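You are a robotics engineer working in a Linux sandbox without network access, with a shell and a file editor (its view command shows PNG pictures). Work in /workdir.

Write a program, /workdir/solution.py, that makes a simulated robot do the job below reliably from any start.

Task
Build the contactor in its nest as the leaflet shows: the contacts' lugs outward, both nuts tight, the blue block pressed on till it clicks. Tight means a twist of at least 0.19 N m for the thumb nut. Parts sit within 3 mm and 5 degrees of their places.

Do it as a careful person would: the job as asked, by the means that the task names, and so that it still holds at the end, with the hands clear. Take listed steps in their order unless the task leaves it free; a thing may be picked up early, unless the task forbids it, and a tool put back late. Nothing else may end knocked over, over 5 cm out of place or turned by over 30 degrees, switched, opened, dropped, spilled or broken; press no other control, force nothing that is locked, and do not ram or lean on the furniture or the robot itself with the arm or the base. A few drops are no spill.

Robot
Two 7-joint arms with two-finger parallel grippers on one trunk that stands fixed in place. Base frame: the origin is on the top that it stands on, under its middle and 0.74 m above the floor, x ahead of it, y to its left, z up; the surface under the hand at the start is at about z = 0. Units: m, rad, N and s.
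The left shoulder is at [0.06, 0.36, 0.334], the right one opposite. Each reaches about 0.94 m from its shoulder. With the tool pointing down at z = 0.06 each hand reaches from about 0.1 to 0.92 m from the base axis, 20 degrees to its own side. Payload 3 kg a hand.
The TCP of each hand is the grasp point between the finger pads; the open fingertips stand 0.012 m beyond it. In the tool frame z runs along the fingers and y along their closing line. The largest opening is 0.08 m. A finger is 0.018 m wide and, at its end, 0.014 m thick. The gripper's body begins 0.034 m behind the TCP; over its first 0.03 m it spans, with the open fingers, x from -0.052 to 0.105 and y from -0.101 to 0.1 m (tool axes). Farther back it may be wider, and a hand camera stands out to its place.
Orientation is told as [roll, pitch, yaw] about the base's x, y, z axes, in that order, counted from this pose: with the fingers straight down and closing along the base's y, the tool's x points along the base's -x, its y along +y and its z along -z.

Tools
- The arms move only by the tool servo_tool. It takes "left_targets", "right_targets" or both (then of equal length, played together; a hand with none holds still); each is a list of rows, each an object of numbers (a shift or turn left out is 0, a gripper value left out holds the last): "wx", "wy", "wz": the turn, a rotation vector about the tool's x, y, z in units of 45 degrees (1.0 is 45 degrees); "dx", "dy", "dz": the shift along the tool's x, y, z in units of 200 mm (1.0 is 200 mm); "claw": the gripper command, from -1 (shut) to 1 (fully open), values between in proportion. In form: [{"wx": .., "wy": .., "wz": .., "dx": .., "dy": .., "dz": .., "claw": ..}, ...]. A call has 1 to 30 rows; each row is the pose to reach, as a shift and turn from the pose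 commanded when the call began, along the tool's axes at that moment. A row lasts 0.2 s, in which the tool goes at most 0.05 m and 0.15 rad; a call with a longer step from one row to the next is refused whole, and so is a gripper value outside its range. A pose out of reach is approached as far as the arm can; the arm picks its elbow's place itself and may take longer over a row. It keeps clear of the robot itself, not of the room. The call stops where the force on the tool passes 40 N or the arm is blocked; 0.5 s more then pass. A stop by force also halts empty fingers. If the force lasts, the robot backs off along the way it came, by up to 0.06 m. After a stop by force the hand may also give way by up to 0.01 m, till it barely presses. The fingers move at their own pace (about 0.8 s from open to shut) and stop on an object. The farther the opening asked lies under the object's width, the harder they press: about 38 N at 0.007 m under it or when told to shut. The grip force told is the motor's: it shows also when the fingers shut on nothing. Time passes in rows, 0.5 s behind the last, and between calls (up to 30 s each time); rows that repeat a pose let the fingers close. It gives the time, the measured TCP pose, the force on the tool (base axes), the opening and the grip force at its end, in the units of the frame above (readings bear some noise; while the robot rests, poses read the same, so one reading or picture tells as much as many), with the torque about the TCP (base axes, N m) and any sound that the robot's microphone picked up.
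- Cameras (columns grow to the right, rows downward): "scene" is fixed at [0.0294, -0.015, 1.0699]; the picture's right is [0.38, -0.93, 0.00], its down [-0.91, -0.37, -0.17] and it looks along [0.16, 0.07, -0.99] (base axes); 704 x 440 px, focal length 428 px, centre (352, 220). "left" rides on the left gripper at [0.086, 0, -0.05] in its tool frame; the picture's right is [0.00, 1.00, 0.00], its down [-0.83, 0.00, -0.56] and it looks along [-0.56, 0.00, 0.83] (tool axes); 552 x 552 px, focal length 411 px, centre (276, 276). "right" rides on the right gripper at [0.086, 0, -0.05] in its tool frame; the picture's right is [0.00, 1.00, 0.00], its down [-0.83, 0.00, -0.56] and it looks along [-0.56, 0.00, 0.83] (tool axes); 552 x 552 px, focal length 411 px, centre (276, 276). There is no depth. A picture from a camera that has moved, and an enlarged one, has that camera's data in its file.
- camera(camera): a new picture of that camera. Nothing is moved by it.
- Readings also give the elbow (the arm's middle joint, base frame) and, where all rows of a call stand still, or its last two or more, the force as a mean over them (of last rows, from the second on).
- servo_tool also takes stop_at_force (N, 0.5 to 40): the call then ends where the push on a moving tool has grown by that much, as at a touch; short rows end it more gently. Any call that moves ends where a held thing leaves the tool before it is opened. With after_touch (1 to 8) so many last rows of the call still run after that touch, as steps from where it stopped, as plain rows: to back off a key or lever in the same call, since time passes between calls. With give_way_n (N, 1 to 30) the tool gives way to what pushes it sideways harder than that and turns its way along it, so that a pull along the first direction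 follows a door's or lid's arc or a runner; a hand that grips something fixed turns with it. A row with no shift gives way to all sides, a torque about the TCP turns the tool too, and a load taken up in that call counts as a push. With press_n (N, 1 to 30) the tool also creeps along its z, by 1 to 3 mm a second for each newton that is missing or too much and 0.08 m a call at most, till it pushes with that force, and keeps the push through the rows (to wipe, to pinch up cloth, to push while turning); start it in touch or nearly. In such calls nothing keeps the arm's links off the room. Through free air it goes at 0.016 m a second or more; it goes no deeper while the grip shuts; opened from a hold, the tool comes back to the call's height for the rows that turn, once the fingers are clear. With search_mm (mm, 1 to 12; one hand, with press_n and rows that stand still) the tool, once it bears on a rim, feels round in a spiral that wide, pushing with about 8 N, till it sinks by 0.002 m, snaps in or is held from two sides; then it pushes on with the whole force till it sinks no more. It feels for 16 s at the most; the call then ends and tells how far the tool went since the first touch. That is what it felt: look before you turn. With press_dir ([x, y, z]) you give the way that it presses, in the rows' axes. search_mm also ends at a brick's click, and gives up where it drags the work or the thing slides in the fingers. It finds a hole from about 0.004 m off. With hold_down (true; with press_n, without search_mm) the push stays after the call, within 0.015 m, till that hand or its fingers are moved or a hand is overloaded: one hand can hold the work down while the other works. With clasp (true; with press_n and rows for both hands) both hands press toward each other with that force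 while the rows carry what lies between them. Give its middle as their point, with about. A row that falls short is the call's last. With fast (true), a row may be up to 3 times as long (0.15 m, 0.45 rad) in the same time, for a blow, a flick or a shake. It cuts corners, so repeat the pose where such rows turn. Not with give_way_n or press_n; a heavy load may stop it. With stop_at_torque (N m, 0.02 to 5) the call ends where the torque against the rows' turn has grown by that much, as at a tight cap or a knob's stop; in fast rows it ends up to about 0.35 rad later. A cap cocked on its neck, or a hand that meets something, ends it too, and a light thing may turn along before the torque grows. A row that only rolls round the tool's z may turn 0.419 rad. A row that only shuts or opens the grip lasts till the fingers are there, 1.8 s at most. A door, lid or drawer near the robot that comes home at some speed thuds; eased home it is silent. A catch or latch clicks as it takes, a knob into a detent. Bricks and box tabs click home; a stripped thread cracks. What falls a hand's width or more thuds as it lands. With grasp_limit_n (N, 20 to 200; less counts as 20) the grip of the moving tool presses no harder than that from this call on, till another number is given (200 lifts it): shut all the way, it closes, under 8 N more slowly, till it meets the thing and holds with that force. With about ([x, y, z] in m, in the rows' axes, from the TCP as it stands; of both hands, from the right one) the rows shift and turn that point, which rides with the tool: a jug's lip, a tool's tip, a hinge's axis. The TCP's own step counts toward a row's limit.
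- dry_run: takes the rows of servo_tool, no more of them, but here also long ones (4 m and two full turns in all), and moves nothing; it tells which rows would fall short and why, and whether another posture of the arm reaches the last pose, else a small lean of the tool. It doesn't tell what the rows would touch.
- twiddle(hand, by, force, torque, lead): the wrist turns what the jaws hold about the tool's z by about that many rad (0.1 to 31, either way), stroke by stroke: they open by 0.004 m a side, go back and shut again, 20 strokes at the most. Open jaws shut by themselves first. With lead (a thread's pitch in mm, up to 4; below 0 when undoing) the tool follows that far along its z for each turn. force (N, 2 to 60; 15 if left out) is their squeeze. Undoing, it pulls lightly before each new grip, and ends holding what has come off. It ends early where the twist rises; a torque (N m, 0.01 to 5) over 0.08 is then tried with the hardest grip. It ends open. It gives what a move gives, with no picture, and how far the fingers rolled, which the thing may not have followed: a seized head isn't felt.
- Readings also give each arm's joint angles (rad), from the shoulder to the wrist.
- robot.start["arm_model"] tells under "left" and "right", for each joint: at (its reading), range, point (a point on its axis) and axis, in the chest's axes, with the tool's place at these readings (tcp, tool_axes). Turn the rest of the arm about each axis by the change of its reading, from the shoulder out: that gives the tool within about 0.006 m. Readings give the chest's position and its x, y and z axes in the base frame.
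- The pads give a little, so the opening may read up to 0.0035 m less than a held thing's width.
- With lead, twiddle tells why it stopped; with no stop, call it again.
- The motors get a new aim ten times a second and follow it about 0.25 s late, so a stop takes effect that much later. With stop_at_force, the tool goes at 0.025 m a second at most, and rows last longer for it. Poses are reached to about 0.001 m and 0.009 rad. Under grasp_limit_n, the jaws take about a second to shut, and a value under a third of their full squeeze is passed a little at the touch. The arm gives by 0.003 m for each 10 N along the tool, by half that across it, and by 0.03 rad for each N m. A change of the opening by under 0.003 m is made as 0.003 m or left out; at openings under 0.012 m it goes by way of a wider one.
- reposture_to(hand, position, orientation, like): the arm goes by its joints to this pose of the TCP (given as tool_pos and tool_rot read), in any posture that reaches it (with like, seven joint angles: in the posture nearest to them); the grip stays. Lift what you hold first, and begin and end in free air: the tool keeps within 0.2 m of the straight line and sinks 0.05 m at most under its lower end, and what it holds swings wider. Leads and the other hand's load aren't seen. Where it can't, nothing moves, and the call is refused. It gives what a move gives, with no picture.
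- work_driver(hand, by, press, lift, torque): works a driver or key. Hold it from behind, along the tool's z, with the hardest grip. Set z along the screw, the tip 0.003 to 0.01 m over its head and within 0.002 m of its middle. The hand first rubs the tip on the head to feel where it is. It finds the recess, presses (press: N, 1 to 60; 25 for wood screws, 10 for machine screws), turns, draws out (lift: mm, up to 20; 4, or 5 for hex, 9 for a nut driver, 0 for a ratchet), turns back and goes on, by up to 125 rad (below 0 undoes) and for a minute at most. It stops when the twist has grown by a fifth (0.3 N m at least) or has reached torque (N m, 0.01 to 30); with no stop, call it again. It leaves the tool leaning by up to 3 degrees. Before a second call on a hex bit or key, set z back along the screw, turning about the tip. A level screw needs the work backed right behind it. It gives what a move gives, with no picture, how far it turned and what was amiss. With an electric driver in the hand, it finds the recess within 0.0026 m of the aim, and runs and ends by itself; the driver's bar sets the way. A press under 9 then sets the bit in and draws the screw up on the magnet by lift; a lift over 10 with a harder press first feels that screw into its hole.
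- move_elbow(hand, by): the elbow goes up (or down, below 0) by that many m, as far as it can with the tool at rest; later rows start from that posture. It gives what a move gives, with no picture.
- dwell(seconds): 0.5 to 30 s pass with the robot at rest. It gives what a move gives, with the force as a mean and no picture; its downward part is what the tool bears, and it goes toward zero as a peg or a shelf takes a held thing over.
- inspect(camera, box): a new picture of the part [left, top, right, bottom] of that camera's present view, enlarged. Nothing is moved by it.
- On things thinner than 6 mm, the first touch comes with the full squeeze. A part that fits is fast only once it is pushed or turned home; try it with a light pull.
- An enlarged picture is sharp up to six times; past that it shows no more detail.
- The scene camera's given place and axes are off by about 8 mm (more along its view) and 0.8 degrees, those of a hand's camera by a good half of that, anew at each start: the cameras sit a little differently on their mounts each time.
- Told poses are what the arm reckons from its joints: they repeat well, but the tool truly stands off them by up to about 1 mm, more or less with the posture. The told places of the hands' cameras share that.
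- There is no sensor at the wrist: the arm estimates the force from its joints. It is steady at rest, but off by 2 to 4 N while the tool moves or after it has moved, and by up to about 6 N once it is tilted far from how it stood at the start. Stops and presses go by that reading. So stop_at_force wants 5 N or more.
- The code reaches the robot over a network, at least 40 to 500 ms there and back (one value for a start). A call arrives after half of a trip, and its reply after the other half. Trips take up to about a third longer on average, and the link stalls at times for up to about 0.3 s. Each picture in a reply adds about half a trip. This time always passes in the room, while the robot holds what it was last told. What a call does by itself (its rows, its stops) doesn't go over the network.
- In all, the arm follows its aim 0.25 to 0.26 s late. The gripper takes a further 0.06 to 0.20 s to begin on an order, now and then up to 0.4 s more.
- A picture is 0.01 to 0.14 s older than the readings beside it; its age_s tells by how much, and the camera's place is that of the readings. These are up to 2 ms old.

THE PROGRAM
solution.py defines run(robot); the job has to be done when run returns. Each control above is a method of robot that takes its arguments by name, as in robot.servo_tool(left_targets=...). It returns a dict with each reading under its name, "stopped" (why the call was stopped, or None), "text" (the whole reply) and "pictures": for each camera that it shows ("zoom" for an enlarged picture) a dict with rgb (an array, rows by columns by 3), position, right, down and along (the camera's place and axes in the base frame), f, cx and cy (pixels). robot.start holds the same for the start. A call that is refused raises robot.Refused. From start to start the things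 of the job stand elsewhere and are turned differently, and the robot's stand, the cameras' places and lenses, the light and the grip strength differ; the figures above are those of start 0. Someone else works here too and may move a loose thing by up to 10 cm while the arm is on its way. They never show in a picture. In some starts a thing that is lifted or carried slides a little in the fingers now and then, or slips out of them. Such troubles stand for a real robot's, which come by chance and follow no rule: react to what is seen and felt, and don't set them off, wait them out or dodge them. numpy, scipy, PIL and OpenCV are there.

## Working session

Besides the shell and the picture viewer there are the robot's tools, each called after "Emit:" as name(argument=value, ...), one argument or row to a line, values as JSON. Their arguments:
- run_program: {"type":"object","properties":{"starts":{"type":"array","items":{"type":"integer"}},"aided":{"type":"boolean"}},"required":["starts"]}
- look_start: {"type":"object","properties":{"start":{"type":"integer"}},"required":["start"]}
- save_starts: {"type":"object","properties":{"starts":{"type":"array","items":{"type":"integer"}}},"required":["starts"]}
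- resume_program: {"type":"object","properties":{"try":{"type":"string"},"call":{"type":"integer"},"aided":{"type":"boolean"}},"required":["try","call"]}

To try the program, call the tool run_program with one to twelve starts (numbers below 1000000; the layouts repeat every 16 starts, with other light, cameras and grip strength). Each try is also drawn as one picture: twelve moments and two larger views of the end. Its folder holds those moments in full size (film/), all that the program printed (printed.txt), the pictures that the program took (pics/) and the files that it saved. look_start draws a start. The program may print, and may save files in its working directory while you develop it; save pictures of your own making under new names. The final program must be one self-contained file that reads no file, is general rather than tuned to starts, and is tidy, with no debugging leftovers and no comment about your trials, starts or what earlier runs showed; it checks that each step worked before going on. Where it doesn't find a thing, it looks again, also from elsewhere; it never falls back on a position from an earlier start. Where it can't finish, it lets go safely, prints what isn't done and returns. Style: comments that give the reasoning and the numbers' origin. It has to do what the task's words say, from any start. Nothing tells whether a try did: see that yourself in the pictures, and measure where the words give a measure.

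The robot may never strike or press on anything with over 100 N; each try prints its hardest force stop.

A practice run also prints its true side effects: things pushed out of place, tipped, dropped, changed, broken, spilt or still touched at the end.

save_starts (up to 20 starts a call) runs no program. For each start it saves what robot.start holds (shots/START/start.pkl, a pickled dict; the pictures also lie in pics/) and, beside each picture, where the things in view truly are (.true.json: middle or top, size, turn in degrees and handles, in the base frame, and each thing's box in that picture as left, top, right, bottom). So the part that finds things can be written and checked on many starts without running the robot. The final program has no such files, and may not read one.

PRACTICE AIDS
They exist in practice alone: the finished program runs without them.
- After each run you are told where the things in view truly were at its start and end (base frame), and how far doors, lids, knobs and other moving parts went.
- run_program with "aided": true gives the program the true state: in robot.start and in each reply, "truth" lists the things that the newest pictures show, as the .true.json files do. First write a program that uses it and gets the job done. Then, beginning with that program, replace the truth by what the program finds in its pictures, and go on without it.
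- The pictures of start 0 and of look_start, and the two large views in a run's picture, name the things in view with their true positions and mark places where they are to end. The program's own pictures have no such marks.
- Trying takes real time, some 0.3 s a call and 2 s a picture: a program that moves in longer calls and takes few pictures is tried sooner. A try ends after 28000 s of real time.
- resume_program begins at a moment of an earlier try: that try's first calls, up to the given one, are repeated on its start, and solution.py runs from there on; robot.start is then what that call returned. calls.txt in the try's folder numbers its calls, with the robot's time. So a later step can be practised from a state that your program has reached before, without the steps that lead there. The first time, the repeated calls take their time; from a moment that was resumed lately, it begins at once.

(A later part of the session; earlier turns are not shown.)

```bash
cd /workdir && cat src/60_room.py src/70_plan.py
```

```text
# ------------------------------------------------------ room for the hands

@lru_cache(None)
def finger_skin(opening):
    return skin(finger_model(opening), 3)


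def tracks(start, goal, foot):
    """Lines over the mat from start to goal: straight, in arcs round the arm's foot, and bowed away from the post."""
    bow = np.sin(np.pi * SHARES)
    straight = start + SHARES * (goal - start)
    ends = np.array([(norm(end - foot), np.arctan2(*(end - foot)[::-1])) for end in (start, goal)])
    radius, angle = np.hsplit(ends[0] + SHARES * (ends[1] - ends[0]), 2)
    yield straight
    for size in (0.05, 0.1, 0.15, 0.22):
        yield foot + (radius + size * bow) * np.c_[np.cos(angle), np.sin(angle)]
        yield straight + size * bow * unit((0.35, 0) - (start + goal) / 2)


class Relief:
    """The height of all that stands on the mat, on a grid of 1 mm.

    What clears it at some pose also clears it all the way straight up from there.
    """
    ORIGIN, SIZE = np.array([-0.25, -0.9]), np.array([1150, 1800])
    # Side margins in mm for the fingers and for the rest of the hand: ample, fair, and the least.
    MARGINS = ((3, 12), (2, 7), (1, 4))

    def __init__(self, things):
        layers = []
        for thing in things:
            for hull in thing.shape.hulls:
                low, high = carry(thing.T, hull).reshape(2, -1, 3)
                steps = 30 if thing.kind == "leaflet" else 1
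                for i in range(steps):
                    layers.append(np.vstack([low + (high - low) * k / steps for k in (i, i + 1)]))
        heights = np.zeros(self.SIZE[::-1], np.float32)
        for layer in sorted(layers, key=lambda layer: layer[:, 2].max()):
            fill(heights, [(layer[:, :2] - self.ORIGIN) / MM], float(layer[:, 2].max()))
        self.grown = {0: heights}

    def under(self, points, margin=0):
        if margin not in self.grown:
            kernel = disc(margin) if margin < 10 else np.ones((2 * margin - 3,) * 2, np.uint8)
            self.grown[margin] = cv2.dilate(self.grown[0], kernel)
        cells = np.clip(np.round((points[..., :2] - self.ORIGIN) / MM).astype(int), 0, self.SIZE - 1)
        return self.grown[margin][cells[..., 1], cells[..., 0]]

    def gap(self, points, margin):
        return (points[..., 2] - self.under(points, margin)).min()

    def clears(self, T, load):
        """Whether a held part, given as points in the hand's frame, keeps off the things."""
        return self.gap(carry(T, load), 4) > 0

    def tightness(self, arm, T, opening):
        """0 where the hand has ample room, 2 where it has the least that will do, None where it has not."""
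        fingers, palm = carry(T, finger_skin(round(opening))), carry(T, PALM)
        if self.gap(arm.undersides(T[None]), 45) < 0 or arm.off_wall(T[None])[0] < 0:
            return None
        level = None
        for i, (near, far) in reversed(list(enumerate(self.MARGINS))):
            if self.gap(fingers, near) < 0.5 * MM or self.gap(palm, far) < 0.7 * far * MM:
                break
            level = i
        return level

    def route(self, arm, start, goal, load=None):
        """Waypoints from start to goal: up, across as low as is safe, and down.  None where there is no way.

        load is points of a held part, in the hand's frame.
        """
        hand = np.vstack([finger_skin(WIDE)[::5], finger_skin(0)[::5], PALM[::3]] + ([] if load is None else [load]))
        before, after = (Rotation.from_matrix(T[:3, :3]).as_euler("ZYX") for T in (start, goal))
        spin, lean = wrap(after[0] - before[0]), after[1:] - before[1:]
        strained = [(0.06, None)]       # where no way is easy, the least strained one is left to a dry run
        for track, sweep in itertools.product(tracks(start[:2, 3], goal[:2, 3], arm.shoulder[:2]),
                                              (spin, spin - np.copysign(2 * np.pi, spin))):
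            length = norm(np.diff(track, axis=0), axis=1).max() * len(track)
            count = int(max(length / 0.044, abs(sweep) / 0.125, norm(lean) / 0.06)) + 2
            shares = np.linspace(0, 1, count)[:, None]
            turns = Rotation.from_euler("ZYX", before + shares * np.r_[sweep, lean]).as_matrix()
            places = np.transpose([np.interp(shares[:, 0], SHARES[:, 0], values) for values in track.T])
            across = [pose((*place, 0), axes) for place, axes in zip(places, turns)]
            # The arm cuts corners by some 15 mm at full speed.
            safe = max(20 * MM - self.gap(np.array([carry(T, hand) for T in across]), 22),
                       10 * MM - self.gap(arm.undersides(np.array(across)), 45))
            heights = np.maximum(safe, start[2, 3] + shares[:, 0] * (goal[2, 3] - start[2, 3]))
            across = [raised(T, z) for T, z in zip(across, heights)]
            way = [across[0], *across, across[-1], goal]
            # Where an end of the way is strained, or near a pillar, the rest of it may be as much so.
            poses = np.array([start, *way])
            strains, rooms, walls = arm.strain(poses), off_pillars(poses, hand), arm.off_wall(poses)
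            excess = strains.max() - max(0.93, *(strains[[0, -1]] + 0.025))
            clear = rooms.min() >= min(0.005, *(rooms[[0, -1]] - 0.005)) and walls.min() >= min(0, walls[0]) - 0.005
            if safe < 0.5 and clear:
                if excess <= 0:
                    return way
                strained.append((excess, way))
        return min(strained, key=rating_of)[1]


def thinned(way):
    """Enough of a route's waypoints for a dry run."""
    return way[1:-2:max(1, (len(way) + 2) // 6)] + way[-2:]


# --------------------------------------------------------- seats and grips

# Each step of the leaflet: the part; what it is set on; how high over its seat it first meets a pin or
# wall, and how high it is clear of all near it (mm); and its seats in the frame (x, y, z in mm, and degrees).
Step = namedtuple("Step", "kind base entry clear seats")
STEPS = [
    Step("coil", "frame", 34, 48, [(0, 0, 12, 0)]),
    Step("spring", "frame", 6, 22, [(0, 0, 39.9, 0)]),
    Step("carrier", "frame", 5, 68, [(0, 0, 54.5, 0)]),
    Step("rail", "frame", 8, 34, [(0, y, 66, 0) for y in (-30, 30)]),
    Step("contact", "rail", 12, 28, [(x, y, 75.9, yaw) for y, yaw in ((-30, 0), (30, 180)) for x in (-30, 0, 30)]),
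    Step("bridge", "carrier", 11.5, 26, [(x, 0, 82.9, 0) for x in (-30, 0, 30)]),
    Step("chute", "frame", 44, 58, [(0, 0, 75.9, 0)]),
    Step("nut", "frame", 12, 26, [(x, 0, 107.8, 0) for x in (-58, 58)]),
    Step("block", "chute", 7, 24, [(0, 0, 107.8, 0)]),
]
STEP_OF = {step.kind: step for step in STEPS}
FASTENED = ("nut", "block")     # these take a twist or a push; the others sit by their weight
SNUG = ("chute", "nut")         # these have less play on the long studs than the hand's finest step

# Where a part is pinched: x and y on the part, the closing line's direction (degrees), the width
# there, and the heights of the fingertips and of the top of the pinched faces.  The first list
# leaves room for the fingers at the seat, the best first; the second is only good for fetching.
PINCHES = {
    "coil": ([(0, 0, 90, 42, 21, 28), (6, 0, 90, 42, 22, 28)], []),
    # Round parts are tried every 20 degrees; for a tight spot, also in between.
    "spring": ([(0, 0, 90, 31.6, 4, 14)], [(0, 0, 100, 31.6, 4, 14)]),
    "carrier": ([(0, 0, 90, 17.8, 16, 28)],
                [(0, 0, 0, 73.8, 16, 28), (30, 0, 90, 17.8, 16, 28), (30, 0, 0, 5, 31.5, 38)]),
    # Across its width a finger would land on the carrier, so a rail goes by its outer studs.
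    "rail": ([(0, 0, 0, 65, 15.5, 21)], [(x, 0, 90, 25.9, 3, 10) for x in (0, 30, 55)] + [(30, 0, 0, 5, 16, 21)]),
    # The lug is the only grip that leaves room for the neighbours; the tips stay over the stud.
    "contact": ([(0, -16.5, 90, 2.9, 12, 19)], [(0, -14, 0, 20.8, 2.5, 19)]),
    "bridge": ([(0, 0, 90, 45.8, 5, 11), (0, 0, 0, 15.8, 5.5, 11), (0, 13, 0, 15.8, 5.5, 11)], []),
    "chute": ([(0, 0, 90, 49.9, 22, 32)], [(55, 0, 90, 49.9, 15, 32), (0, 0, 0, 22, 34, 39)]),
    "nut": ([(0, 0, 90, 24.4, 6, 14)], [(0, 0, 100, 24.4, 6, 14)]),
    "block": ([(0, 0, 90, 32, 12, 26), (0, 0, 0, 39.8, 12, 26)], []),
}
# Leans of the hand about its closing line; below 0 the camera goes up.  Steep ones reach in by an arm's foot.
LEANS = (0, -15, 15, -30, 27, -40, -48, -55, -60)
# How far a part may be let slide down its stud or post where the fingers cannot follow, in mm.
DROPS = {"coil": (0, 2), "contact": (2, 3), "bridge": (2.5, 4.5, 6.5)}

# The most that a hand can lean either way with its fingertips near the mat.  A part that is turned
# through the 80 degrees between them is well past its tipping point, and falls the rest of the way.
TURN_OVER = {30: -50, -50: 30}

# T: the hand's pose in the part's frame.  width: 0 where the pads will turn the part as they shut.
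# leaves: the part's pose over a spot as it is let go there.  rest: how it then lies.
Grip = namedtuple("Grip", "T width opening cost leaves rest")
# target: the part's pose at the end.  drop: how far over its seat it is let go; None where it goes on the mat.
Plan = namedtuple("Plan", "arm part grip target drop", defaults=(None, None))


def symmetries(kind):
    return [flat(yaw=angle * DEG) for angle in range(0, 360, PERIODS[kind] or 20)]


@lru_cache(None)
def pinching(lean, tips):
    """A leaning hand with its pads' middle (8 mm past the TCP) over the origin, and its fingertips' height (mm).

    They are as low as asked, unless that would bring the palm within 4 mm of the mat.
    """
    axes = turn(y=lean * DEG)
    corner = 12 * axes[2, 2] + 9 * abs(axes[0, 2])
    height = max(tips + corner, 4 - (PALM @ axes[2]).min() / MM)
    return pose(np.array([8 * axes[0, 2], 0, height]) * MM, axes), height - corner


def jaws_for(width):
    """Under 12 mm the jaws would go by way of a wider opening anyway."""
    return min(WIDE, max(15, width + 10))


def pinched(hand, points, half=10, depth=-1):
    """The middle and the width of those points that lie between the pads, all in mm.

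    They count within half of the pads' middle line, and from depth behind the tips.
    """
    x, y, z = carry(inv(hand), points).T / MM
    y = y[(abs(x) < half) & (z > depth - 12) & (z < (6 if depth > 0 else 34))]
    return ((y.min() + y.max()) / 2, np.ptp(y)) if len(y) else (0, 0)


@lru_cache(None)
def upright_grips(kind, fetching):
    """All grips on an upright part; for fetching the hand may also lean, about its closing line."""
    seating, others = PINCHES[kind]
    found = {}
    for rank, (x, y, line, width, tips, top) in enumerate(seating + others if fetching else seating):
        for lean in LEANS if fetching else (0,):
            hand, lowest = pinching(lean, tips)
            if lowest > top - 5:        # the pads would have too little to hold on to
                continue
            for twin, side in itertools.product(symmetries(kind), BOTH):
                T = twin @ flat(x * MM, y * MM, 0, (line + 90 * side) * DEG) @ hand
                grip = Grip(T, width, jaws_for(width), 0.6 * rank + abs(lean) / 20, np.eye(4), 0)
                found[(np.round(T, 4) + 0.0).tobytes()] = grip
    return list(found.values())


@lru_cache(None)
def turning_grips(kind, number):
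    """The grips that can turn a fallen part back."""
    rest, found = rests(kind)[number], []
    twins = symmetries(kind) if abs(rest.T[2, 2]) > 0.95 else [np.eye(4)]
    for side, (lean, after) in itertools.product(BOTH, TURN_OVER.items()):
        heading = flat(*rest.point[:2] * MM, 0, np.arctan2(*rest.axis[1::-1]) + side * 90 * DEG)
        T = inv(rest.T) @ heading @ pinching(lean, max(2.5, rest.point[2] - 8))[0]
        covered = pinched(T, SHAPES[kind].points, 8, 1)[1] > rest.width - 3     # by more than the pads' very edge
        if covered and (after - lean) * (heading[:3, 1] @ rest.axis) < 0:
            hand = heading @ pinching(after, 2.5)[0]
            leaves = grounded(kind, (hand @ inv(T))[:3, :3])
            leaves = raised(leaves, max(0.0, (hand - leaves @ T)[2, 3]))
            found += [Grip(twin @ T, rest.width, jaws_for(rest.width), 0, leaves @ inv(twin), rest.back)
                      for twin in twins]
    return found


def closing_lines(kind, axes):
    """Level directions in which jaws can shut on a part that is turned like this.

    Gives each one's heading, and the turn that squares the part up between the pads.
    """
    ring = [turn(z=angle * DEG)[0] for angle in range(0, 360, 90 if PERIODS[kind] else 10)]
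    # The jaws may shut somewhat askew; less so on a long part, whose far end then swings round.
    skews, found = span(1, (20 if norm(SHAPES[kind].high - SHAPES[kind].low) < 0.07 else 11) * DEG), []
    for line, skew in itertools.product(np.array([*ring, (0, 0, 1), (0, 0, -1)]) @ axes.T, skews):
        heading = np.arctan2(line[1], line[0]) + skew
        # Of three square axes, one is always within 36 degrees of level.
        if abs(line[2]) < 0.6:
            found.append((heading, np.cross(line, turn(z=heading)[:, 0])))
    return {round(heading / DEG / 10) % 36: (heading, squaring)
            for heading, squaring in sorted(found, key=lambda pair: -norm(pair[1]))}.values()


@lru_cache(None)
def rough_grips(kind, number, attitude):
    """Grips that fetch a part as it is turned (a rotation vector), worked out from its shape."""
    shape, lying, found = SHAPES[kind], grounded(kind, turn(*attitude)), {}
    points, middle = carry(lying, np.vstack([shape.points, *shape.hulls])), carry(lying, shape.middle)
    for heading, squaring in closing_lines(kind, lying[:3, :3]):
        square, skewed = ((points - middle) @ turn(*share * squaring).T + middle for share in (1, -0.5))
        base = flat(yaw=heading - 90 * DEG)
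        length = np.ptp(points @ base[:3, 0])
        heights = [2.5, *np.arange(5, points[:, 2].max() / MM - 4, 5)]
        for lean, tips, x in itertools.product(LEANS, heights, span(5, length / 10)):
            hand = base @ flat(x) @ pinching(lean, tips)[0]
            width, (centre, room) = pinched(hand, square)[1], pinched(hand, points)
            # The part would be squeezed out if its widest place were not well on the pads,
            # or if it could also get narrower by turning the wrong way.
            if (2.5 < width < pinched(hand, square, 5, 4)[1] + 0.4 and room < WIDE - 6
                    and pinched(hand, skewed)[1] - room > 0.25 * (room - width) - 0.1):
                T = inv(lying) @ hand @ flat(y=centre * MM)
                cost = 6 + abs(lean) / 20 + abs(x) / 0.015 + norm(squaring) / (10 * DEG) + tips / 20 + (tips < 5)
                found[T.tobytes()] = Grip(T, width * (norm(squaring) < 5 * DEG), jaws_for(room), cost, lying, number)
    return list(found.values())


def grips(part, fetching=True):
    """The usual grips on a part.  Only an upright one can go straight to its seat."""
    if part.askew() or part.rest() and not fetching:
        return []
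    return turning_grips(part.kind, part.rest()) if part.rest() else upright_grips(part.kind, fetching)


def all_grips(part):
    attitude = untwist(flat(yaw=-yaw_of(part.stance())) @ part.T)[3:]
    return grips(part) + rough_grips(part.kind, part.rest(), tuple(np.round(attitude, 2)))


def strain_cost(strain):
    """Near the limit it rises steeply, as a dry run is then likely to fail."""
    return 1.5 * strain ** 4 + 80 * max(0.0, strain - 0.93)


def picks(relief, arm, T, choice):
    """The grips that an arm has reach and room for on a part at T, each with its cost."""
    if not choice:
        return
    hands = np.array([T @ grip.T for grip in choice])
    strains = np.maximum(arm.strain(hands), arm.strain(raised(hands, 0.045)))
    for grip, hand, strain in zip(choice, hands, strains):
        tightness = relief.tightness(arm, hand, grip.opening) if strain <= UTMOST else None
        if tightness is not None:
            yield grip.cost + tightness + strain_cost(strain), grip


def seatings(relief, arm, kind, grip, seat):
    """The ways to set a part that is held by this grip on a seat, each with its cost, pose and drop."""
    for twin in symmetries(kind):
        hand = seat @ twin @ grip.T
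        strain = arm.strain([hand, raised(hand, 0.08)]).max()
        if strain > 1:
            continue
        for drop in DROPS.get(kind, (0,)):
            tightness = relief.tightness(arm, raised(hand, drop * MM), release(grip))
            if tightness is not None:
                yield tightness + 0.5 * drop + strain_cost(strain), seat @ twin, drop * MM
                break


def release(grip):
    """The opening that frees a part: 3 mm a side, so as to keep off its neighbours."""
    return min(grip.opening, max(13, (grip.width or WIDE) + 6))


def direct_plans(relief, arm, part, seats):
    """Plans that take a part straight to one of these seats, each with its cost."""
    for cost, grip in picks(relief, arm, part.T, grips(part, False)):
        for seat in seats:
            for more, target, drop in seatings(relief, arm, part.kind, grip, seat):
                spin = abs(wrap(yaw_of(target) - yaw_of(part.T)))
                yield cost + more + 0.2 * spin, Plan(arm, part, grip, target, drop)


def cheapest(rated, count=None):
    return [plan for _, plan in sorted(rated, key=rating_of)[:count]]


def free_spots(relief, kind, near, shunned):
    """Poses on bare mat between the arms' feet, where the mat is sure to be: roomy and near ones first.

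    shunned lists places to keep away from, each with its distance.
    """
    x, y = np.meshgrid(np.arange(0.12, 0.5, 0.02), np.arange(-0.32, 0.33, 0.02))
    spots = np.c_[x.ravel(), y.ravel()]
    for place, distance in shunned:
        spots = spots[norm(spots - place[:2], axis=1) > distance]
    cells = np.round((spots - relief.ORIGIN) / MM).astype(int)
    room = cv2.distanceTransform(np.uint8(relief.grown[0] == 0), cv2.DIST_L2, 3)[cells[:, 1], cells[:, 0]] * MM
    shape = SHAPES[kind]
    order = np.argsort(0.1 * norm(spots - near[:2], axis=1) - np.minimum(room, 0.05 + shape.high[0]))
    poses = (flat(*spots[i], 0, angle * DEG) for i in order[:120:4] for angle in range(0, 360, 30))
    return [T for T in poses if relief.under(carry(T, shape.points[::4]), 12).max() == 0]
```

```bash
cd /workdir && cat src/80_bench.py
```

```text
# --------------------------------------------------- knowing what is where

DOWN = -34.28 * DEG         # the lean at which a hand's camera looks straight down
# Where the camera goes to survey the mat: x, y and height.  The first four cover it;
# the rest see past the arms' feet, the post and the frame, and out to the arms' reach.
STATIONS = [(0.28, 0.45, 0.55), (0.28, 0.15, 0.55), (0.28, -0.15, 0.55), (0.28, -0.45, 0.55),
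            (0.16, -0.1, 0.42), (0.45, -0.15, 0.5), (0.45, -0.6, 0.5), (0.16, -0.65, 0.5),
            (0.16, 0.1, 0.42), (0.45, 0.15, 0.5), (0.45, 0.6, 0.5), (0.16, 0.65, 0.5)]
CLOSER = [(x, y, 0.33) for y in span(4, 0.15) for x in (0.2, 0.42)]      # for what those have not shown


def viewpoint(point, yaw, distance, lean=0.0):
    """The hand's pose from which its camera looks at a point."""
    axes = turn(z=yaw) @ turn(y=lean)
    return pose(point - axes @ (CAMERA[:3, 3] + distance * CAMERA[:3, 2]), axes)


def round_about(point, yaw, distance):
    """Viewpoints of a point, beginning with those that are nearest to this heading and distance."""
    return (viewpoint(point, yaw + roll, distance + more, lean)
            for roll in (0, 0.7, -0.7, 1.5, -1.5) for more in (0, 0.07) for lean in (-15 * DEG, DOWN))


class Bench:
    """What stands where, and the ways of the arms among it."""

    def __init__(self, robot):
        self.robot = robot
        self.arms = [Arm(robot, hand) for hand in ("left", "right")]
        self.frame = self.nest = self.leaflet = None
        self.plinth = Thing("plinth", np.eye(4))
        self.loose, self.placed = [], []
        self.fallen = set()     # the kinds of which a part may lie another way up
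        self.vanished = {}      # by kind, where a part was last seen before it went missing

    @property
    def assembly(self):
        return [self.frame, self.nest, *self.placed] if self.frame else []

    @property
    def fixed(self):
        return [*self.assembly, self.plinth] + ([self.leaflet] if self.leaflet else [])

    def relief(self):
        return Relief(self.fixed + self.loose)

    def besides(self, part):
        return self.fixed + [other for other in self.loose if other is not part]

    def crowded(self, part):
        """Whether another thing stands within 4 mm of a part."""
        return Relief(self.besides(part)).under(carry(part.T, part.shape.points), 4).max() > 0

    def at_frame(self, point):
        return norm(point[:2] - self.frame.T[:2, 3]) < 0.1

    def wanted(self):
        """How many of each kind have still to be built in."""
        return Counter({step.kind: len(step.seats) for step in STEPS}) - Counter(part.kind for part in self.placed)

    def missing(self):
        return self.wanted() - Counter(part.kind for part in self.loose)

    def go(self, arm, goal, opening=None, load=None, relief=None):
        """Takes the hand to goal by a clear way, if there is one that the arm can follow; says whether it got there."""
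        way = (relief or self.relief()).route(arm, arm.aim, goal, load)
        if way is None or not arm.can(thinned(way), opening):
            return False
        try:
            arm.move(way, opening)
        except OutOfReach:
            return False
        arm.aim = arm.told()        # the robot rounds each aim, and that would add up
        return True

    def travel(self, arm, goal, **options):
        """Goes there once the other arm is out of the way."""
        self.clear_for(arm)
        return self.go(arm, goal, **options)

    def look_from(self, arm, poses):
        """A view from the first of these poses that the hand has reach and ample room for, or None."""
        relief = self.relief()
        for T in poses:
            roomy = arm.strain([T])[0] < 1 and relief.tightness(arm, T, WIDE) == 0
            if roomy and self.travel(arm, T, opening=WIDE, relief=relief):
                return arm.look()
        return None

    def ways_up(self, arm, load):
        """Ways up that keep off the things: the straight one, then with the hand first righted, turned or shifted."""
        relief, place, starts = self.relief(), pose(arm.aim[:3, 3]), []
        yield [raised(arm.aim, ALOFT - arm.aim[2, 3])]
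        for move, axes in itertools.product(lattice((0, 60, -60), (0, 60, -60), 10, 0, 0, (0, 35, -35)),
                                            (turn(z=yaw_of(arm.aim)), arm.aim[:3, :3])):
            start = place @ move @ pose(axes=axes)
            if all(relief.tightness(arm, T, arm.opening) is not None and (load is None or relief.clears(T, load))
                   for T in between(arm.aim, start, 4 * MM, 0.03)):
                starts.append(start)
                yield [start, raised(start, ALOFT - start[2, 3])]
        yield from ([start, raised(start, 0.04)] for start in starts)       # part of the way is better than none

    def park(self, arm, load=None):
        """Takes an arm home.  If the robot itself bars the usual way, the hand is worked upward, try by try."""
        if not arm.parked:
            attempt(self.go, arm, arm.home, None, load)
            for _ in range(6):
                way = arm.aim[2, 3] < ALOFT - 0.01 and first(filter(arm.can, self.ways_up(arm, load)))
                if not way:
                    break
                attempt(arm.move, way)
            arm.unwind()

    def clear_for(self, arm):
        for other in self.arms:
            if other is not arm:
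                self.park(other)

    def survey(self, stations):
        for x, y, height in stations:
            arm, T = self.arms[int(y < 0)], viewpoint((x, y, 0), np.pi, height, DOWN)
            if self.travel(arm, flat(min(0.0, arm.off_wall(T[None])[0])) @ T, opening=WIDE):
                yield arm.look_closely()

    def take_stock(self):
        """Finds the bench's edge, the frame and the leaflet, gauges the cameras on the frame, and finds the parts."""
        for arm in self.arms:
            arm.unwind()
        edge = max(far_edge(arm.look()) for arm in self.arms)
        for arm in self.arms:
            arm.bound = edge
        views, stands = [], []
        for view in self.survey(STATIONS):
            views.append(view)
            stands += find(view, ["stand"], [])
            if len(views) >= 4:
                self.leaflet = find_leaflet(views) or self.leaflet
                if self.leaflet and any(rating > 0.45 for rating, _ in stands):
                    break
        else:
            raise Trouble("the frame or the leaflet is not to be seen")
        T = max(stands, key=rating_of)[1].T
        self.frame, self.nest = Thing("frame", T), Thing("nest", T)
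        for arm in reversed(self.arms):
            self.gauge(arm)
        for view in views:
            view.T = view.told @ view.arm.mount
        self.leaflet = find_leaflet(views) or self.leaflet
        fit(views, {self.leaflet: spread(4, 4, 0, 0, 0, 1.5)}, reaches=(8, 6, 4, 3))
        self.merge(found for view in views for found in find(view, self.wanted(), self.fixed))
        self.search(self.wanted(), STATIONS[4:])

    def gauge(self, arm):
        """Measures how the camera truly sits on the hand, from views of the frame from all round."""
        middle = carry(self.frame.T, (0, 0, 0.04))
        outward = np.r_[unit(middle[:2] - arm.shoulder[:2]), 0]
        inward = np.arctan2(-outward[1], -outward[0])

        def look(roll, distance):
            yaw = inward + arm.side * roll * DEG
            return self.look_from(arm, (viewpoint(middle + shift * outward, yaw, distance + more)
                                        for shift in (0, 0.05, 0.1) for more in (0, 0.06)))

        for rolls in ((80, 10, -70, -150), (-120, -40, 40, 100)):
            views = list(filter(None, map(look, rolls, (0.33, 0.26, 0.33, 0.26))))
            stand = Thing("stand", self.frame.T)
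            mount, sureness = calibrated(views, stand)
            if sureness > 0.45:
                break
        else:
            raise Trouble(f"the {arm.hand} camera could not be gauged on the frame")
        arm.mount = arm.mount @ mount
        self.frame.T = self.nest.T = stand.T
        fit(views, {self.frame: spread(0.7, 0.7, 0, 0, 0, 0.7), self.nest: spread(0.7, 0.7, 0, 0, 0, 0.7)})

    def merge(self, finds):
        """Adds the best rated finds to the loose parts; a second find in the same place is the same part."""
        for rating, part in sorted(finds, key=rating_of, reverse=True):
            near = any(other.shape.near(carry(inv(other.T), part.middle()), 6 * MM) for other in self.loose)
            if not near and (rating > 0.6 or rating > 0.45 and part.kind in self.missing()):
                self.loose.append(part)

    def note(self, view, held=()):
        """Brings the loose parts up to date with a picture: forgets those that are gone, adds those that have come.

        Gives those that it shows to be still there.
        """
        around, sure, gone, doubted = [*self.fixed, *held], [], [], []
        # A steel face may mirror the mat, so it neither fills its own silhouette nor shows that it hides another.
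        signs = evidence(view, around) * (1 - silhouette(view, held))
        for part in list(self.loose):
            scale = MM * view.scale(part.T[:3, 3])      # under a pixel to the millimetre, a part is not judged
            if part.propped() or scale < 1 or not view.inside(view.project(part.corners())).all():
                continue
            trial = Thing(part.kind, part.T)
            sureness = settle(view, trial, [*self.besides(part), *held], 5)
            filled, _, colour = likeness(view, trial, signs)
            fitting = colour > 0.5 and sureness > 0.4
            if fitting and filled > 0.75:
                sure.append(part)
                if scale > 1.2:     # a coarser picture would not better its pose
                    part.T = trial.T
            elif np.mean(signs[silhouette(view, [part]) > 0] == 0) < 0.15:      # not merely hidden
                self.loose.remove(part)
                gone.append(part)
                if likeness(view, part, signs)[0] > (-0.4 if fitting else 0.2):
                    doubted.append(part)
        self.merge(find(view, self.wanted(), around + self.loose, self.fallen))
        # Where something still stands and nothing better was found, the old part is kept.
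        self.merge((0.5, part) for part in doubted)
        self.vanished.update({part.kind: part.middle() for part in gone if part.kind in self.missing()})
        return sure

    def reconsider(self, view, part):
        """Judges anew, from close by, which way up a part lies."""
        for rating, thing in find(view, [part.kind], self.besides(part), self.fallen):
            change = inv(part.T) @ thing.T
            turned = min(norm(untwist(change @ twin)[3:]) for twin in symmetries(part.kind)) > 15 * DEG
            if rating > 0.6 and turned and part.shape.near(carry(change, part.shape.middle), 6 * MM):
                part.T = thing.T

    def search(self, kinds, stations):
        """Looks over the mat till no part of these kinds is missing; says whether that came about."""
        looks = self.survey(stations)
        while set(kinds) & set(self.missing()):
            view = next(looks, None)
            if view is None:
                return False
            self.note(view)
        return True

    def nooks(self, near):
        """Where a falling part may have been caught, nearest first: at the loose parts, round the frame and on it."""
        points = [np.r_[point[:2], 0.015] for point in (near, *(part.middle() for part in self.loose))]
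        points += list(carry(self.frame.T, [(0, 0, 0.05), (0, 0, 0.097), *((0.08 * s, 0, 0.015) for s in BOTH),
                                            *((0, 0.06 * s, 0.015) for s in BOTH)]))
        chosen = []
        for point in sorted(points, key=lambda point: norm(point - near)):
            if all(norm(point - other) > 0.045 for other in chosen):
                chosen.append(point)
        return chosen

    def close_views(self, point):
        """Views of a point from three sides; none if neither hand gets at least two."""
        for arm in sorted(self.arms, key=lambda arm: -arm.side * point[1]):
            inward = np.arctan2(*(arm.shoulder - point)[1::-1])
            views = list(filter(None, (self.look_from(arm, round_about(point, inward + arm.side * roll * DEG, 0.2))
                                       for roll in (35, -45, -125))))
            if len(views) > 1:
                return views
        return []

    def hunt(self, kind, points):
        """Looks closely round these points for a part that may lie on or against others; says whether it found one."""
        for point in points:
            views = self.close_views(point)
            if self.at_frame(point):
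                for view in views:
                    self.register(view)
            known = [thing for thing in self.fixed + self.loose if norm(thing.middle() - point) < 0.25]
            sureness, part = find_propped(views, kind, point, known)
            if sureness > 0.45:
                if not part.propped():
                    part.T = flat(*part.stance()[:2, 3], 0, yaw_of(part.stance())) @ rests(kind)[part.rest()].T
                self.loose.append(part)
                return True
        return False

    def find_again(self, kind, near):
        """Looks for a part that has got lost: where it was last, then all over the mat and in every nook."""
        self.fallen.add(kind)
        before, nooks, overhead = list(self.loose), self.nooks(near), (max(near[0], 0.16), near[1], 0.35)
        for arm in self.arms:
            if not arm.parked:      # from far enough to show the neighbours too, which may have been moved
                self.note(self.look_from(arm, round_about(nooks[0], yaw_of(arm.aim), 0.24)) or arm.look())
        for stations, points in (([overhead], nooks[:2]), (STATIONS, nooks[2:]), (CLOSER, [])):
            if self.search([kind], stations) or self.hunt(kind, points):
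                break
        for part in [part for part in self.loose if part.kind == kind and part not in before and not part.propped()]:
            if self.crowded(part):      # from above, a part that leans on its neighbour may seem to lie flat
                self.loose.remove(part)
                if not self.hunt(kind, [part.middle()]):
                    self.loose.append(part)

    def register(self, view, held=()):
        """Corrects a view by the assembly, so that it tells places on the frame truly; gives the assembly's support."""
        told, riders, landmarks = view.T, [*view.fingers, *held], self.assembly
        inside, everything = [inv(told) @ thing.T for thing in riders], [*landmarks, *held]
        # The arm stands off its told pose by a few millimetres, differently in each posture.
        play = spread(1.5, 1.5, 1.5, 0.12, 0.12, 0.12)

        def place(T):
            view.T = T
            for thing, relative in zip(riders, inside):
                thing.T = T @ relative

        def aligned(T):
            place(T)
            fit([view], dict.fromkeys(landmarks), held, (2.5, 1.8, 1.2, 0.9), play)
            marks = np.concatenate([borne_out(view, thing, everything) for thing in landmarks])
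            return marks.sum() / max(len(marks), 100), view.T

        sureness, T = aligned(view.arm.slack @ told)
        if sureness < 0.65:     # it may have latched on to the wrong edges: a wider search, on the plainest landmark
            place(told)
            plainest = max(landmarks, key=lambda thing: len(view.visible(thing, everything)))
            poses = plainest.T @ lattice(span(5, 1.3), span(5, 1.3), span(1, 2), 0, 0, 0)
            others = [thing for thing in everything if thing is not plainest]
            sighting = best_fit(view, plainest, poses, play, others, 0.7)[1]
            sureness, T = max((sureness, T), aligned(plainest.T @ inv(sighting) @ told), key=rating_of)
        if sureness > 0.45:
            place(T)
            settled = {part: spread(0.3, 0.3, 0.2, 0.2, 0.2, 0.3) for part in self.placed}
            fit([view], {self.frame: None, self.nest: spread(0.3, 0.3, 0, 0, 0, 0.2), **settled}, held,
                (1.2, 0.9, 0.7, 0.5), play)
            view.arm.slack = view.T @ inv(told)
        place(view.arm.slack @ told)
        return sureness
```

```bash
cd /workdir && sed -n 1,330p src/90_job.py
```

```text
# ---------------------------------------------------------------- planning

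def hover(plan):
    """Where the hand waits over a part: the fingertips some 50 mm up, over any loose part."""
    hand = plan.part.T @ plan.grip.T
    return raised(hand, max(0.065, plan.part.top() + 0.025) - hand[2, 3])


def offer(plan):
    """Where the hand first holds a part over its target; on the mat, higher than any loose part (39 mm)."""
    return raised(plan.target @ plan.grip.T, (45 if plan.drop is None else STEP_OF[plan.part.kind].clear) * MM)


def set_downs(relief, plan, spots):
    """The plan, completed with each of these spots that it has room for; each with its cost and the spot's number."""
    yaw = yaw_of(plan.part.T @ plan.grip.T)
    for number, spot in enumerate(spots):
        target = spot @ plan.grip.leaves
        for cost, _ in picks(relief, plan.arm, target, [plan.grip]):
            spin = abs(wrap(yaw_of(target @ plan.grip.T) - yaw))
            yield cost + 0.3 * spin, number, plan._replace(target=target, drop=None)


def cargo(kind, inside):
    """Points of a held part, in the hand's frame."""
    return carry(inside, SHAPES[kind].points[::6])


class Planner(Bench):
    """Chooses which arm takes which part, how, and where to."""

    def __init__(self, robot):
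        super().__init__(robot)
        self.failures = Counter()       # grips that went wrong, so that others are tried next
        self.shunned = []               # spots that turned out not to be bare, or hard to take a part from

    def open_seats(self, step):
        seats = [self.frame.T @ flat(x * MM, y * MM, z * MM, yaw * DEG) for x, y, z, yaw in step.seats]
        taken = [part.seat[:3, 3] for part in self.placed if part.kind == step.kind]
        return [seat for seat in seats if all(norm(seat[:3, 3] - place) > 0.01 for place in taken)]

    def relief_for(self, step, others=()):
        """The bench as it will be when a step begins."""
        earlier = STEPS[:STEPS.index(step)]
        built = [Thing(before.kind, seat) for before in earlier for seat in self.open_seats(before)]
        return Relief([*self.fixed, *built, *others])

    def handicap(self, arm, grip):
        """Changing arms costs a little; a grip that has failed, more."""
        return 0.7 * arm.parked + 1.5 * self.failures[arm, grip.T.tobytes()]

    def reaches(self, arm, part, grip, relief):
        """Tries a grip on a part in a dry run."""
        self.clear_for(arm)
        there = relief.route(arm, arm.aim, hover(Plan(arm, part, grip)))
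        return there and arm.can([*thinned(there), part.T @ grip.T], grip.opening)

    def workable(self, plan, relief):
        """Tries the whole of a plan in a dry run."""
        arm, grip = plan.arm, plan.grip
        self.clear_for(arm)
        there = relief.route(arm, arm.aim, hover(plan))
        over = there and relief.route(arm, hover(plan), offer(plan), cargo(plan.part.kind, inv(grip.T)))
        if not over:
            return False
        poses = [*thinned(there), plan.part.T @ grip.T, hover(plan), *thinned(over), plan.target @ grip.T]
        return arm.can(poses, grip.opening)

    def choose(self, rated, relief, count=30):
        """The cheapest plan that its arm can carry out."""
        plans = cheapest(((cost + self.handicap(plan.arm, plan.grip), plan) for cost, plan in rated), count)
        for arm in dict.fromkeys(plan.arm for plan in plans):
            for plan in plans:
                if plan.arm is arm and self.workable(plan, relief):
                    return plan
        return None

    def seating_plan(self, parts):
        """A plan that takes one of these parts straight to a seat."""
        relief, seats = self.relief(), self.open_seats(STEP_OF[parts[0].kind])
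        rated = (pair for arm in self.arms for part in parts for pair in direct_plans(relief, arm, part, seats))
        return self.choose(rated, relief)

    def fetch_plan(self, part, choice, shunned=()):
        """A plan that sets a part down where it can be taken straight to its seat, or that turns a fallen one back."""
        step, relief = STEP_OF[part.kind], self.relief()
        rated = [(cost + self.handicap(arm, grip), (arm, grip)) for arm in self.arms
                 for cost, grip in picks(relief, arm, part.T, choice(part))]
        if not rated:
            return None
        others = [other for other in self.loose if other is not part]
        without, later, seats = Relief(self.fixed + others), self.relief_for(step, others), self.open_seats(step)
        spots = free_spots(without, part.kind, part.T[:3, 3], [*self.shunned, *shunned])

        @lru_cache(None)
        def worth(number, rest):
            """What the next move would cost from a spot: to the seat or, if it is still not upright, another turn."""
            ahead = Thing(part.kind, spots[number] @ rests(part.kind)[rest].T)
            moves = (picks(without, arm, ahead.T, grips(ahead)) if rest else direct_plans(later, arm, ahead, seats)
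                     for arm in self.arms)
            return min((cost for cost, _ in itertools.chain(*moves)), default=np.inf)

        for arm, grip in cheapest(rated, 100):
            if self.reaches(arm, part, grip, relief):
                plans = ((cost + worth(number, grip.rest), plan)
                         for cost, number, plan in set_downs(without, Plan(arm, part, grip), spots))
                plan = self.choose(itertools.islice((pair for pair in plans if pair[0] < np.inf), 30), relief, 8)
                if plan:
                    return plan
        return None

    def unblocking_plan(self, part, choice):
        """A plan that fetches away a neighbour which stands in the way of a good grip on a part."""
        alone = Relief([*self.fixed, part])
        neighbours = {other: Relief([other]) for other in self.loose
                      if other is not part and norm(other.T[:2, 3] - part.T[:2, 3]) < 0.3}
        rated = []
        for arm in self.arms:
            for cost, grip in picks(alone, arm, part.T, choice(part)):
                blockers = [other for other, relief in neighbours.items()
                            if relief.tightness(arm, part.T @ grip.T, grip.opening) is None]
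                if blockers:
                    rated.append((cost + len(blockers), (arm, grip, blockers)))
        # A leaning hand takes up to 0.25 m of room.
        fetch = lru_cache(None)(lambda other: self.fetch_plan(other, choice, [(part.T[:3, 3], 0.27)]))
        return first(fetch(other) for arm, grip, blockers in cheapest(rated, 100)
                     if self.reaches(arm, part, grip, alone) for other in blockers)

    def freeing_plan(self, parts):
        """A plan that moves one of these parts, or what is in its way; the usual grips are tried first."""
        return first(planner(part, choice) for choice in (grips, all_grips)
                     for planner in (self.fetch_plan, self.unblocking_plan) for part in parts)

    def hemmed_in(self, part):
        """Whether the growing contactor would take the room that a hand needs for this part."""
        step = STEP_OF[part.kind]
        # Till the rails are on, it hardly outgrows the frame; and a hand takes no more room than 0.22 m.
        if STEPS.index(step) <= 3 or norm(part.T[:2, 3] - self.frame.T[:2, 3]) > 0.22:
            return False
        later = self.relief_for(step, [part])
        return not any(any(picks(later, arm, part.T, grips(part, False))) for arm in self.arms)


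# ----------------------------------------------------------------- the job

# The aims, in the hand's x and y, of one try after another to seat a part.  The camera looks slantwise along x,
# and is least sure that way: a held part stands some 0.3 mm nearer to it than it seems.  Bores have 0.6 mm of play.
SHIFTS = (np.array([(0, 0), (0, 0), (-0.9, 0), (0.9, 0), (0, -0.8), (0, 0.8)]) - (0.3, 0)) * MM


class Job(Planner):
    """Carries the plans out, checks each one, and recovers from setbacks."""

    def __init__(self, robot):
        super().__init__(robot)
        self.plan = None        # the plan being carried out
        self.inside = None      # its part's pose in the hand's frame, while it is held
        self.imprint = None     # how its edges showed when it was taken
        self.misses = 0         # plans begun since a part was last lifted

    # -- taking and setting down

    def sight(self, view, part):
        """Brings a part's pose up to date; says whether the view showed enough to tell that, or that it is gone."""
        if part.propped():
            if self.at_frame(part.middle()):
                self.register(view, [Thing(part.kind, part.T)])
            poses = lattice(span(2, 1.5), span(2, 1.5), 0, 0, 0, 0) @ part.T
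            sureness, T = best_fit(view, part, poses, spread(1, 1, 0.5, 1, 1, 1), self.besides(part), 0.75)
            part.T = T if sureness > 0.45 else part.T
            return sureness > 0.45
        sure = part in self.note(view)
        if part in self.loose and part.kind in self.fallen:
            self.reconsider(view, part)
        return sure or part not in self.loose

    def stand_over(self, plan):
        if not self.travel(plan.arm, hover(plan), opening=plan.grip.opening):
            raise Trouble(f"no clear way to the {plan.part.kind}")
        return plan.arm.look()

    def approach(self, plan):
        """Brings the open fingers round a part, after a look.  Gives False where it no longer lies as planned."""
        arm, part, grip = plan.arm, plan.part, plan.grip
        planned = part.T

        def as_planned():
            return (part in self.loose and norm(untwist(inv(planned) @ part.T) / spread(8, 8, 8, 8, 8, 8)) < 1
                    and self.relief().tightness(arm, part.T @ grip.T, grip.opening) is not None)

        view = self.stand_over(plan)
        if not self.sight(view, part):      # a leaning hand has a long part half out of its view
            wider = self.look_from(arm, round_about(part.middle(), yaw_of(arm.aim), 0.24))
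            if wider:
                self.sight(wider, part)
                view = self.stand_over(plan) if as_planned() else wider
        for last in (False, False, True):
            if not as_planned():
                return False
            hand = part.T @ grip.T
            goal = arm.eased(arm.corrected(arm.seen(view), hand), (1, 2, 3))    # the jaws have 5 mm to spare
            sideways = norm(goal[:2, 3] - arm.aim[:2, 3])
            arm.creep([raised(goal, max(0.0, part.top() + 0.018 - hand[2, 3]))])
            if sideways < 3 * MM or last:
                break
            view = arm.look()
            self.sight(view, part)
        if arm.feel(goal, 4 * MM):
            if arm.aim[2, 3] - goal[2, 3] > 2 * MM:
                raise Trouble(f"the fingers met something over the {part.kind}")
            arm.rise(2 * MM)        # tips that bear on something would drag as they shut
        return True

    def measure_grip(self, plan):
        """The pads have squared the part up, and it still lies where it lay: the best time to measure it."""
        view, kind = plan.arm.look(), plan.part.kind
        if plan.part.propped() and self.at_frame(plan.part.middle()):
            self.register(view, [Thing(kind, plan.part.T)])
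        hand, planned = plan.arm.seen(view), plan.part.T @ plan.grip.T
        ground = flat(*hand[:2, 3], 0, yaw_of(hand))
        part = Thing(kind, ground @ inv(flat(*planned[:2, 3], 0, yaw_of(planned))) @ plan.part.T)
        poses = ground @ lattice(span(6, 1), span(2, 1), 0, 0, 0, 0) @ inv(ground) @ part.T
        sureness, part.T = best_fit(view, part, poses, part.freedom(1.5, 0.25, 2), self.assembly, 0.6)
        if sureness > 0.4:
            return inv(hand) @ part.T, imprint_of(view, part, self.assembly)
        if plan.drop is None:       # to be set down on the mat, it need not be known so well
            return inv(plan.grip.T), None
        raise Trouble(f"the {kind} is not to be seen in the fingers")

    def grasp(self, plan):
        """Shuts the fingers, measures how the part lies in them, and lifts it."""
        arm, grip = plan.arm, plan.grip
        if arm.grip(0) or arm.opening < 1 or grip.width and abs(arm.opening - grip.width + 1) > 4:
            raise Trouble(f"the fingers closed to {arm.opening:.1f} mm on the {plan.part.kind}")
        self.inside, self.imprint = self.measure_grip(plan) if grip.width else (inv(grip.T), None)
        self.loose.remove(plan.part)
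        self.misses = 0
        arm.rise(0.04, 0.015)

    def gripping(self):
        return self.inside is not None and self.plan.arm.opening > max(1.0, self.plan.grip.width - 5)

    def load(self):
        return cargo(self.plan.part.kind, self.inside) if self.gripping() else None

    def held(self, view):
        """Measures how the part lies in the fingers now; gives it as a thing in that view."""
        hand, others = view.arm.seen(view), self.assembly
        part = Thing(self.plan.part.kind, hand @ self.inside, self.imprint)
        if not self.gripping():
            raise Trouble(f"the {part.kind} has slipped out of the fingers")
        if self.imprint is not None and len(view.visible(part, others)) > 0.4 * len(view.visible(part, ())):
            if follow(view, part, others) < 0.35:
                self.imprint = None
                raise Trouble(f"the {part.kind} has turned in the fingers")
            self.inside = inv(hand) @ part.T
        return part

    def bring(self, plan):
        if not self.travel(plan.arm, offer(plan), load=self.load()):
            raise Trouble(f"no clear way with the {plan.part.kind}")

    def let_go(self, plan):
        plan.arm.grip(release(plan.grip))
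        self.inside = None
        plan.arm.rise(max(0.02, offer(plan)[2, 3] + 0.015 - plan.arm.aim[2, 3]), 0.015)

    def set_down(self, plan):
        """Sets the held part down on the mat, by touch."""
        arm, grip, relief = plan.arm, plan.grip, self.relief()
        self.bring(plan)
        view = arm.look()
        part = self.held(view)
        self.note(view, [part])
        landed = Thing(part.kind, plan.target @ inv(grip.leaves) @ rests(part.kind)[grip.rest].T)
        unknown = evidence(view, [*self.fixed, *self.loose, part])[silhouette(view, [landed]) > 0] > 0
        # A part whose pose in the fingers is not known may itself show as something unknown.
        if self.crowded(landed) or self.imprint is not None and unknown.sum() > 0.1 * unknown.size:
            self.shunned.append((landed.T[:3, 3], 0.07))
            raise Trouble(f"the spot for the {part.kind} is not bare")
        hand = plan.target @ inv(self.inside)
        if relief.tightness(arm, hand, release(grip)) is None:      # no room to make up for a slide in the fingers
            hand = plan.target @ grip.T
        goal = arm.corrected(arm.seen(view), hand)
        if not arm.feel(raised(goal, 6 * MM), 4 * MM):
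            arm.feel(raised(goal, -1.5 * MM))
        self.let_go(plan)
        self.loose.append(landed)
        self.note(arm.look())

    # -- building in

    def base_of(self, plan):
        """The part that bears the plan's seat; None where the frame does."""
        bases = [part for part in self.placed if part.kind == STEP_OF[plan.part.kind].base]
        return min(bases, key=lambda part: norm(part.T[:3, 3] - plan.target[:3, 3]), default=None)

    def seat_of(self, plan):
        base = self.base_of(plan)
        return flat(*base.T[:3, 3], yaw_of(base.T)) @ inv(base.seat) @ plan.target if base else plan.target

    def compare(self, plan):
        """Looks; gives the view, the hand's pose, and the pose that would seat its part."""
        view = plan.arm.look()
        if self.register(view, [Thing(plan.part.kind, plan.arm.seen(view) @ self.inside)]) < 0.3:
            raise Trouble("the frame is not to be seen where it stood")
        self.held(view)
        if tilt_of(self.inside) > 10 * DEG:     # the fingers would no longer fit in beside the seat
            raise Trouble(f"the {plan.part.kind} hangs askew in the fingers")
        return view, plan.arm.seen(view), self.seat_of(plan) @ inv(self.inside)

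    def offset(self, now, wanted):
        """How far the held part is off its seat, for a pair of hand poses from compare."""
        return ((now - wanted) @ self.inside)[:3, 3]

    def line_up(self, plan, heights, shift):
        """Comes down over the seat by stages, correcting at each; gives the aim that will seat the part."""
        arm = plan.arm
        for height in heights:
            _, now, wanted = self.compare(plan)
            wanted = wanted @ flat(*shift)
            goal = arm.corrected(now, wanted)
            off, askew = norm(self.offset(now, wanted)[:2]), norm(untwist(inv(now) @ wanted)[3:])
            if now[2, 3] - wanted[2, 3] < heights[-1] + 1.5 * MM and off < 0.75 * MM and askew < 0.7 * DEG:
                break
            across = [raised(goal, arm.aim[2, 3] - goal[2, 3])] if off > 2 * MM else []
            arm.creep([*across, raised(goal, height)])
        return goal

    def lower(self, plan, goal):
```

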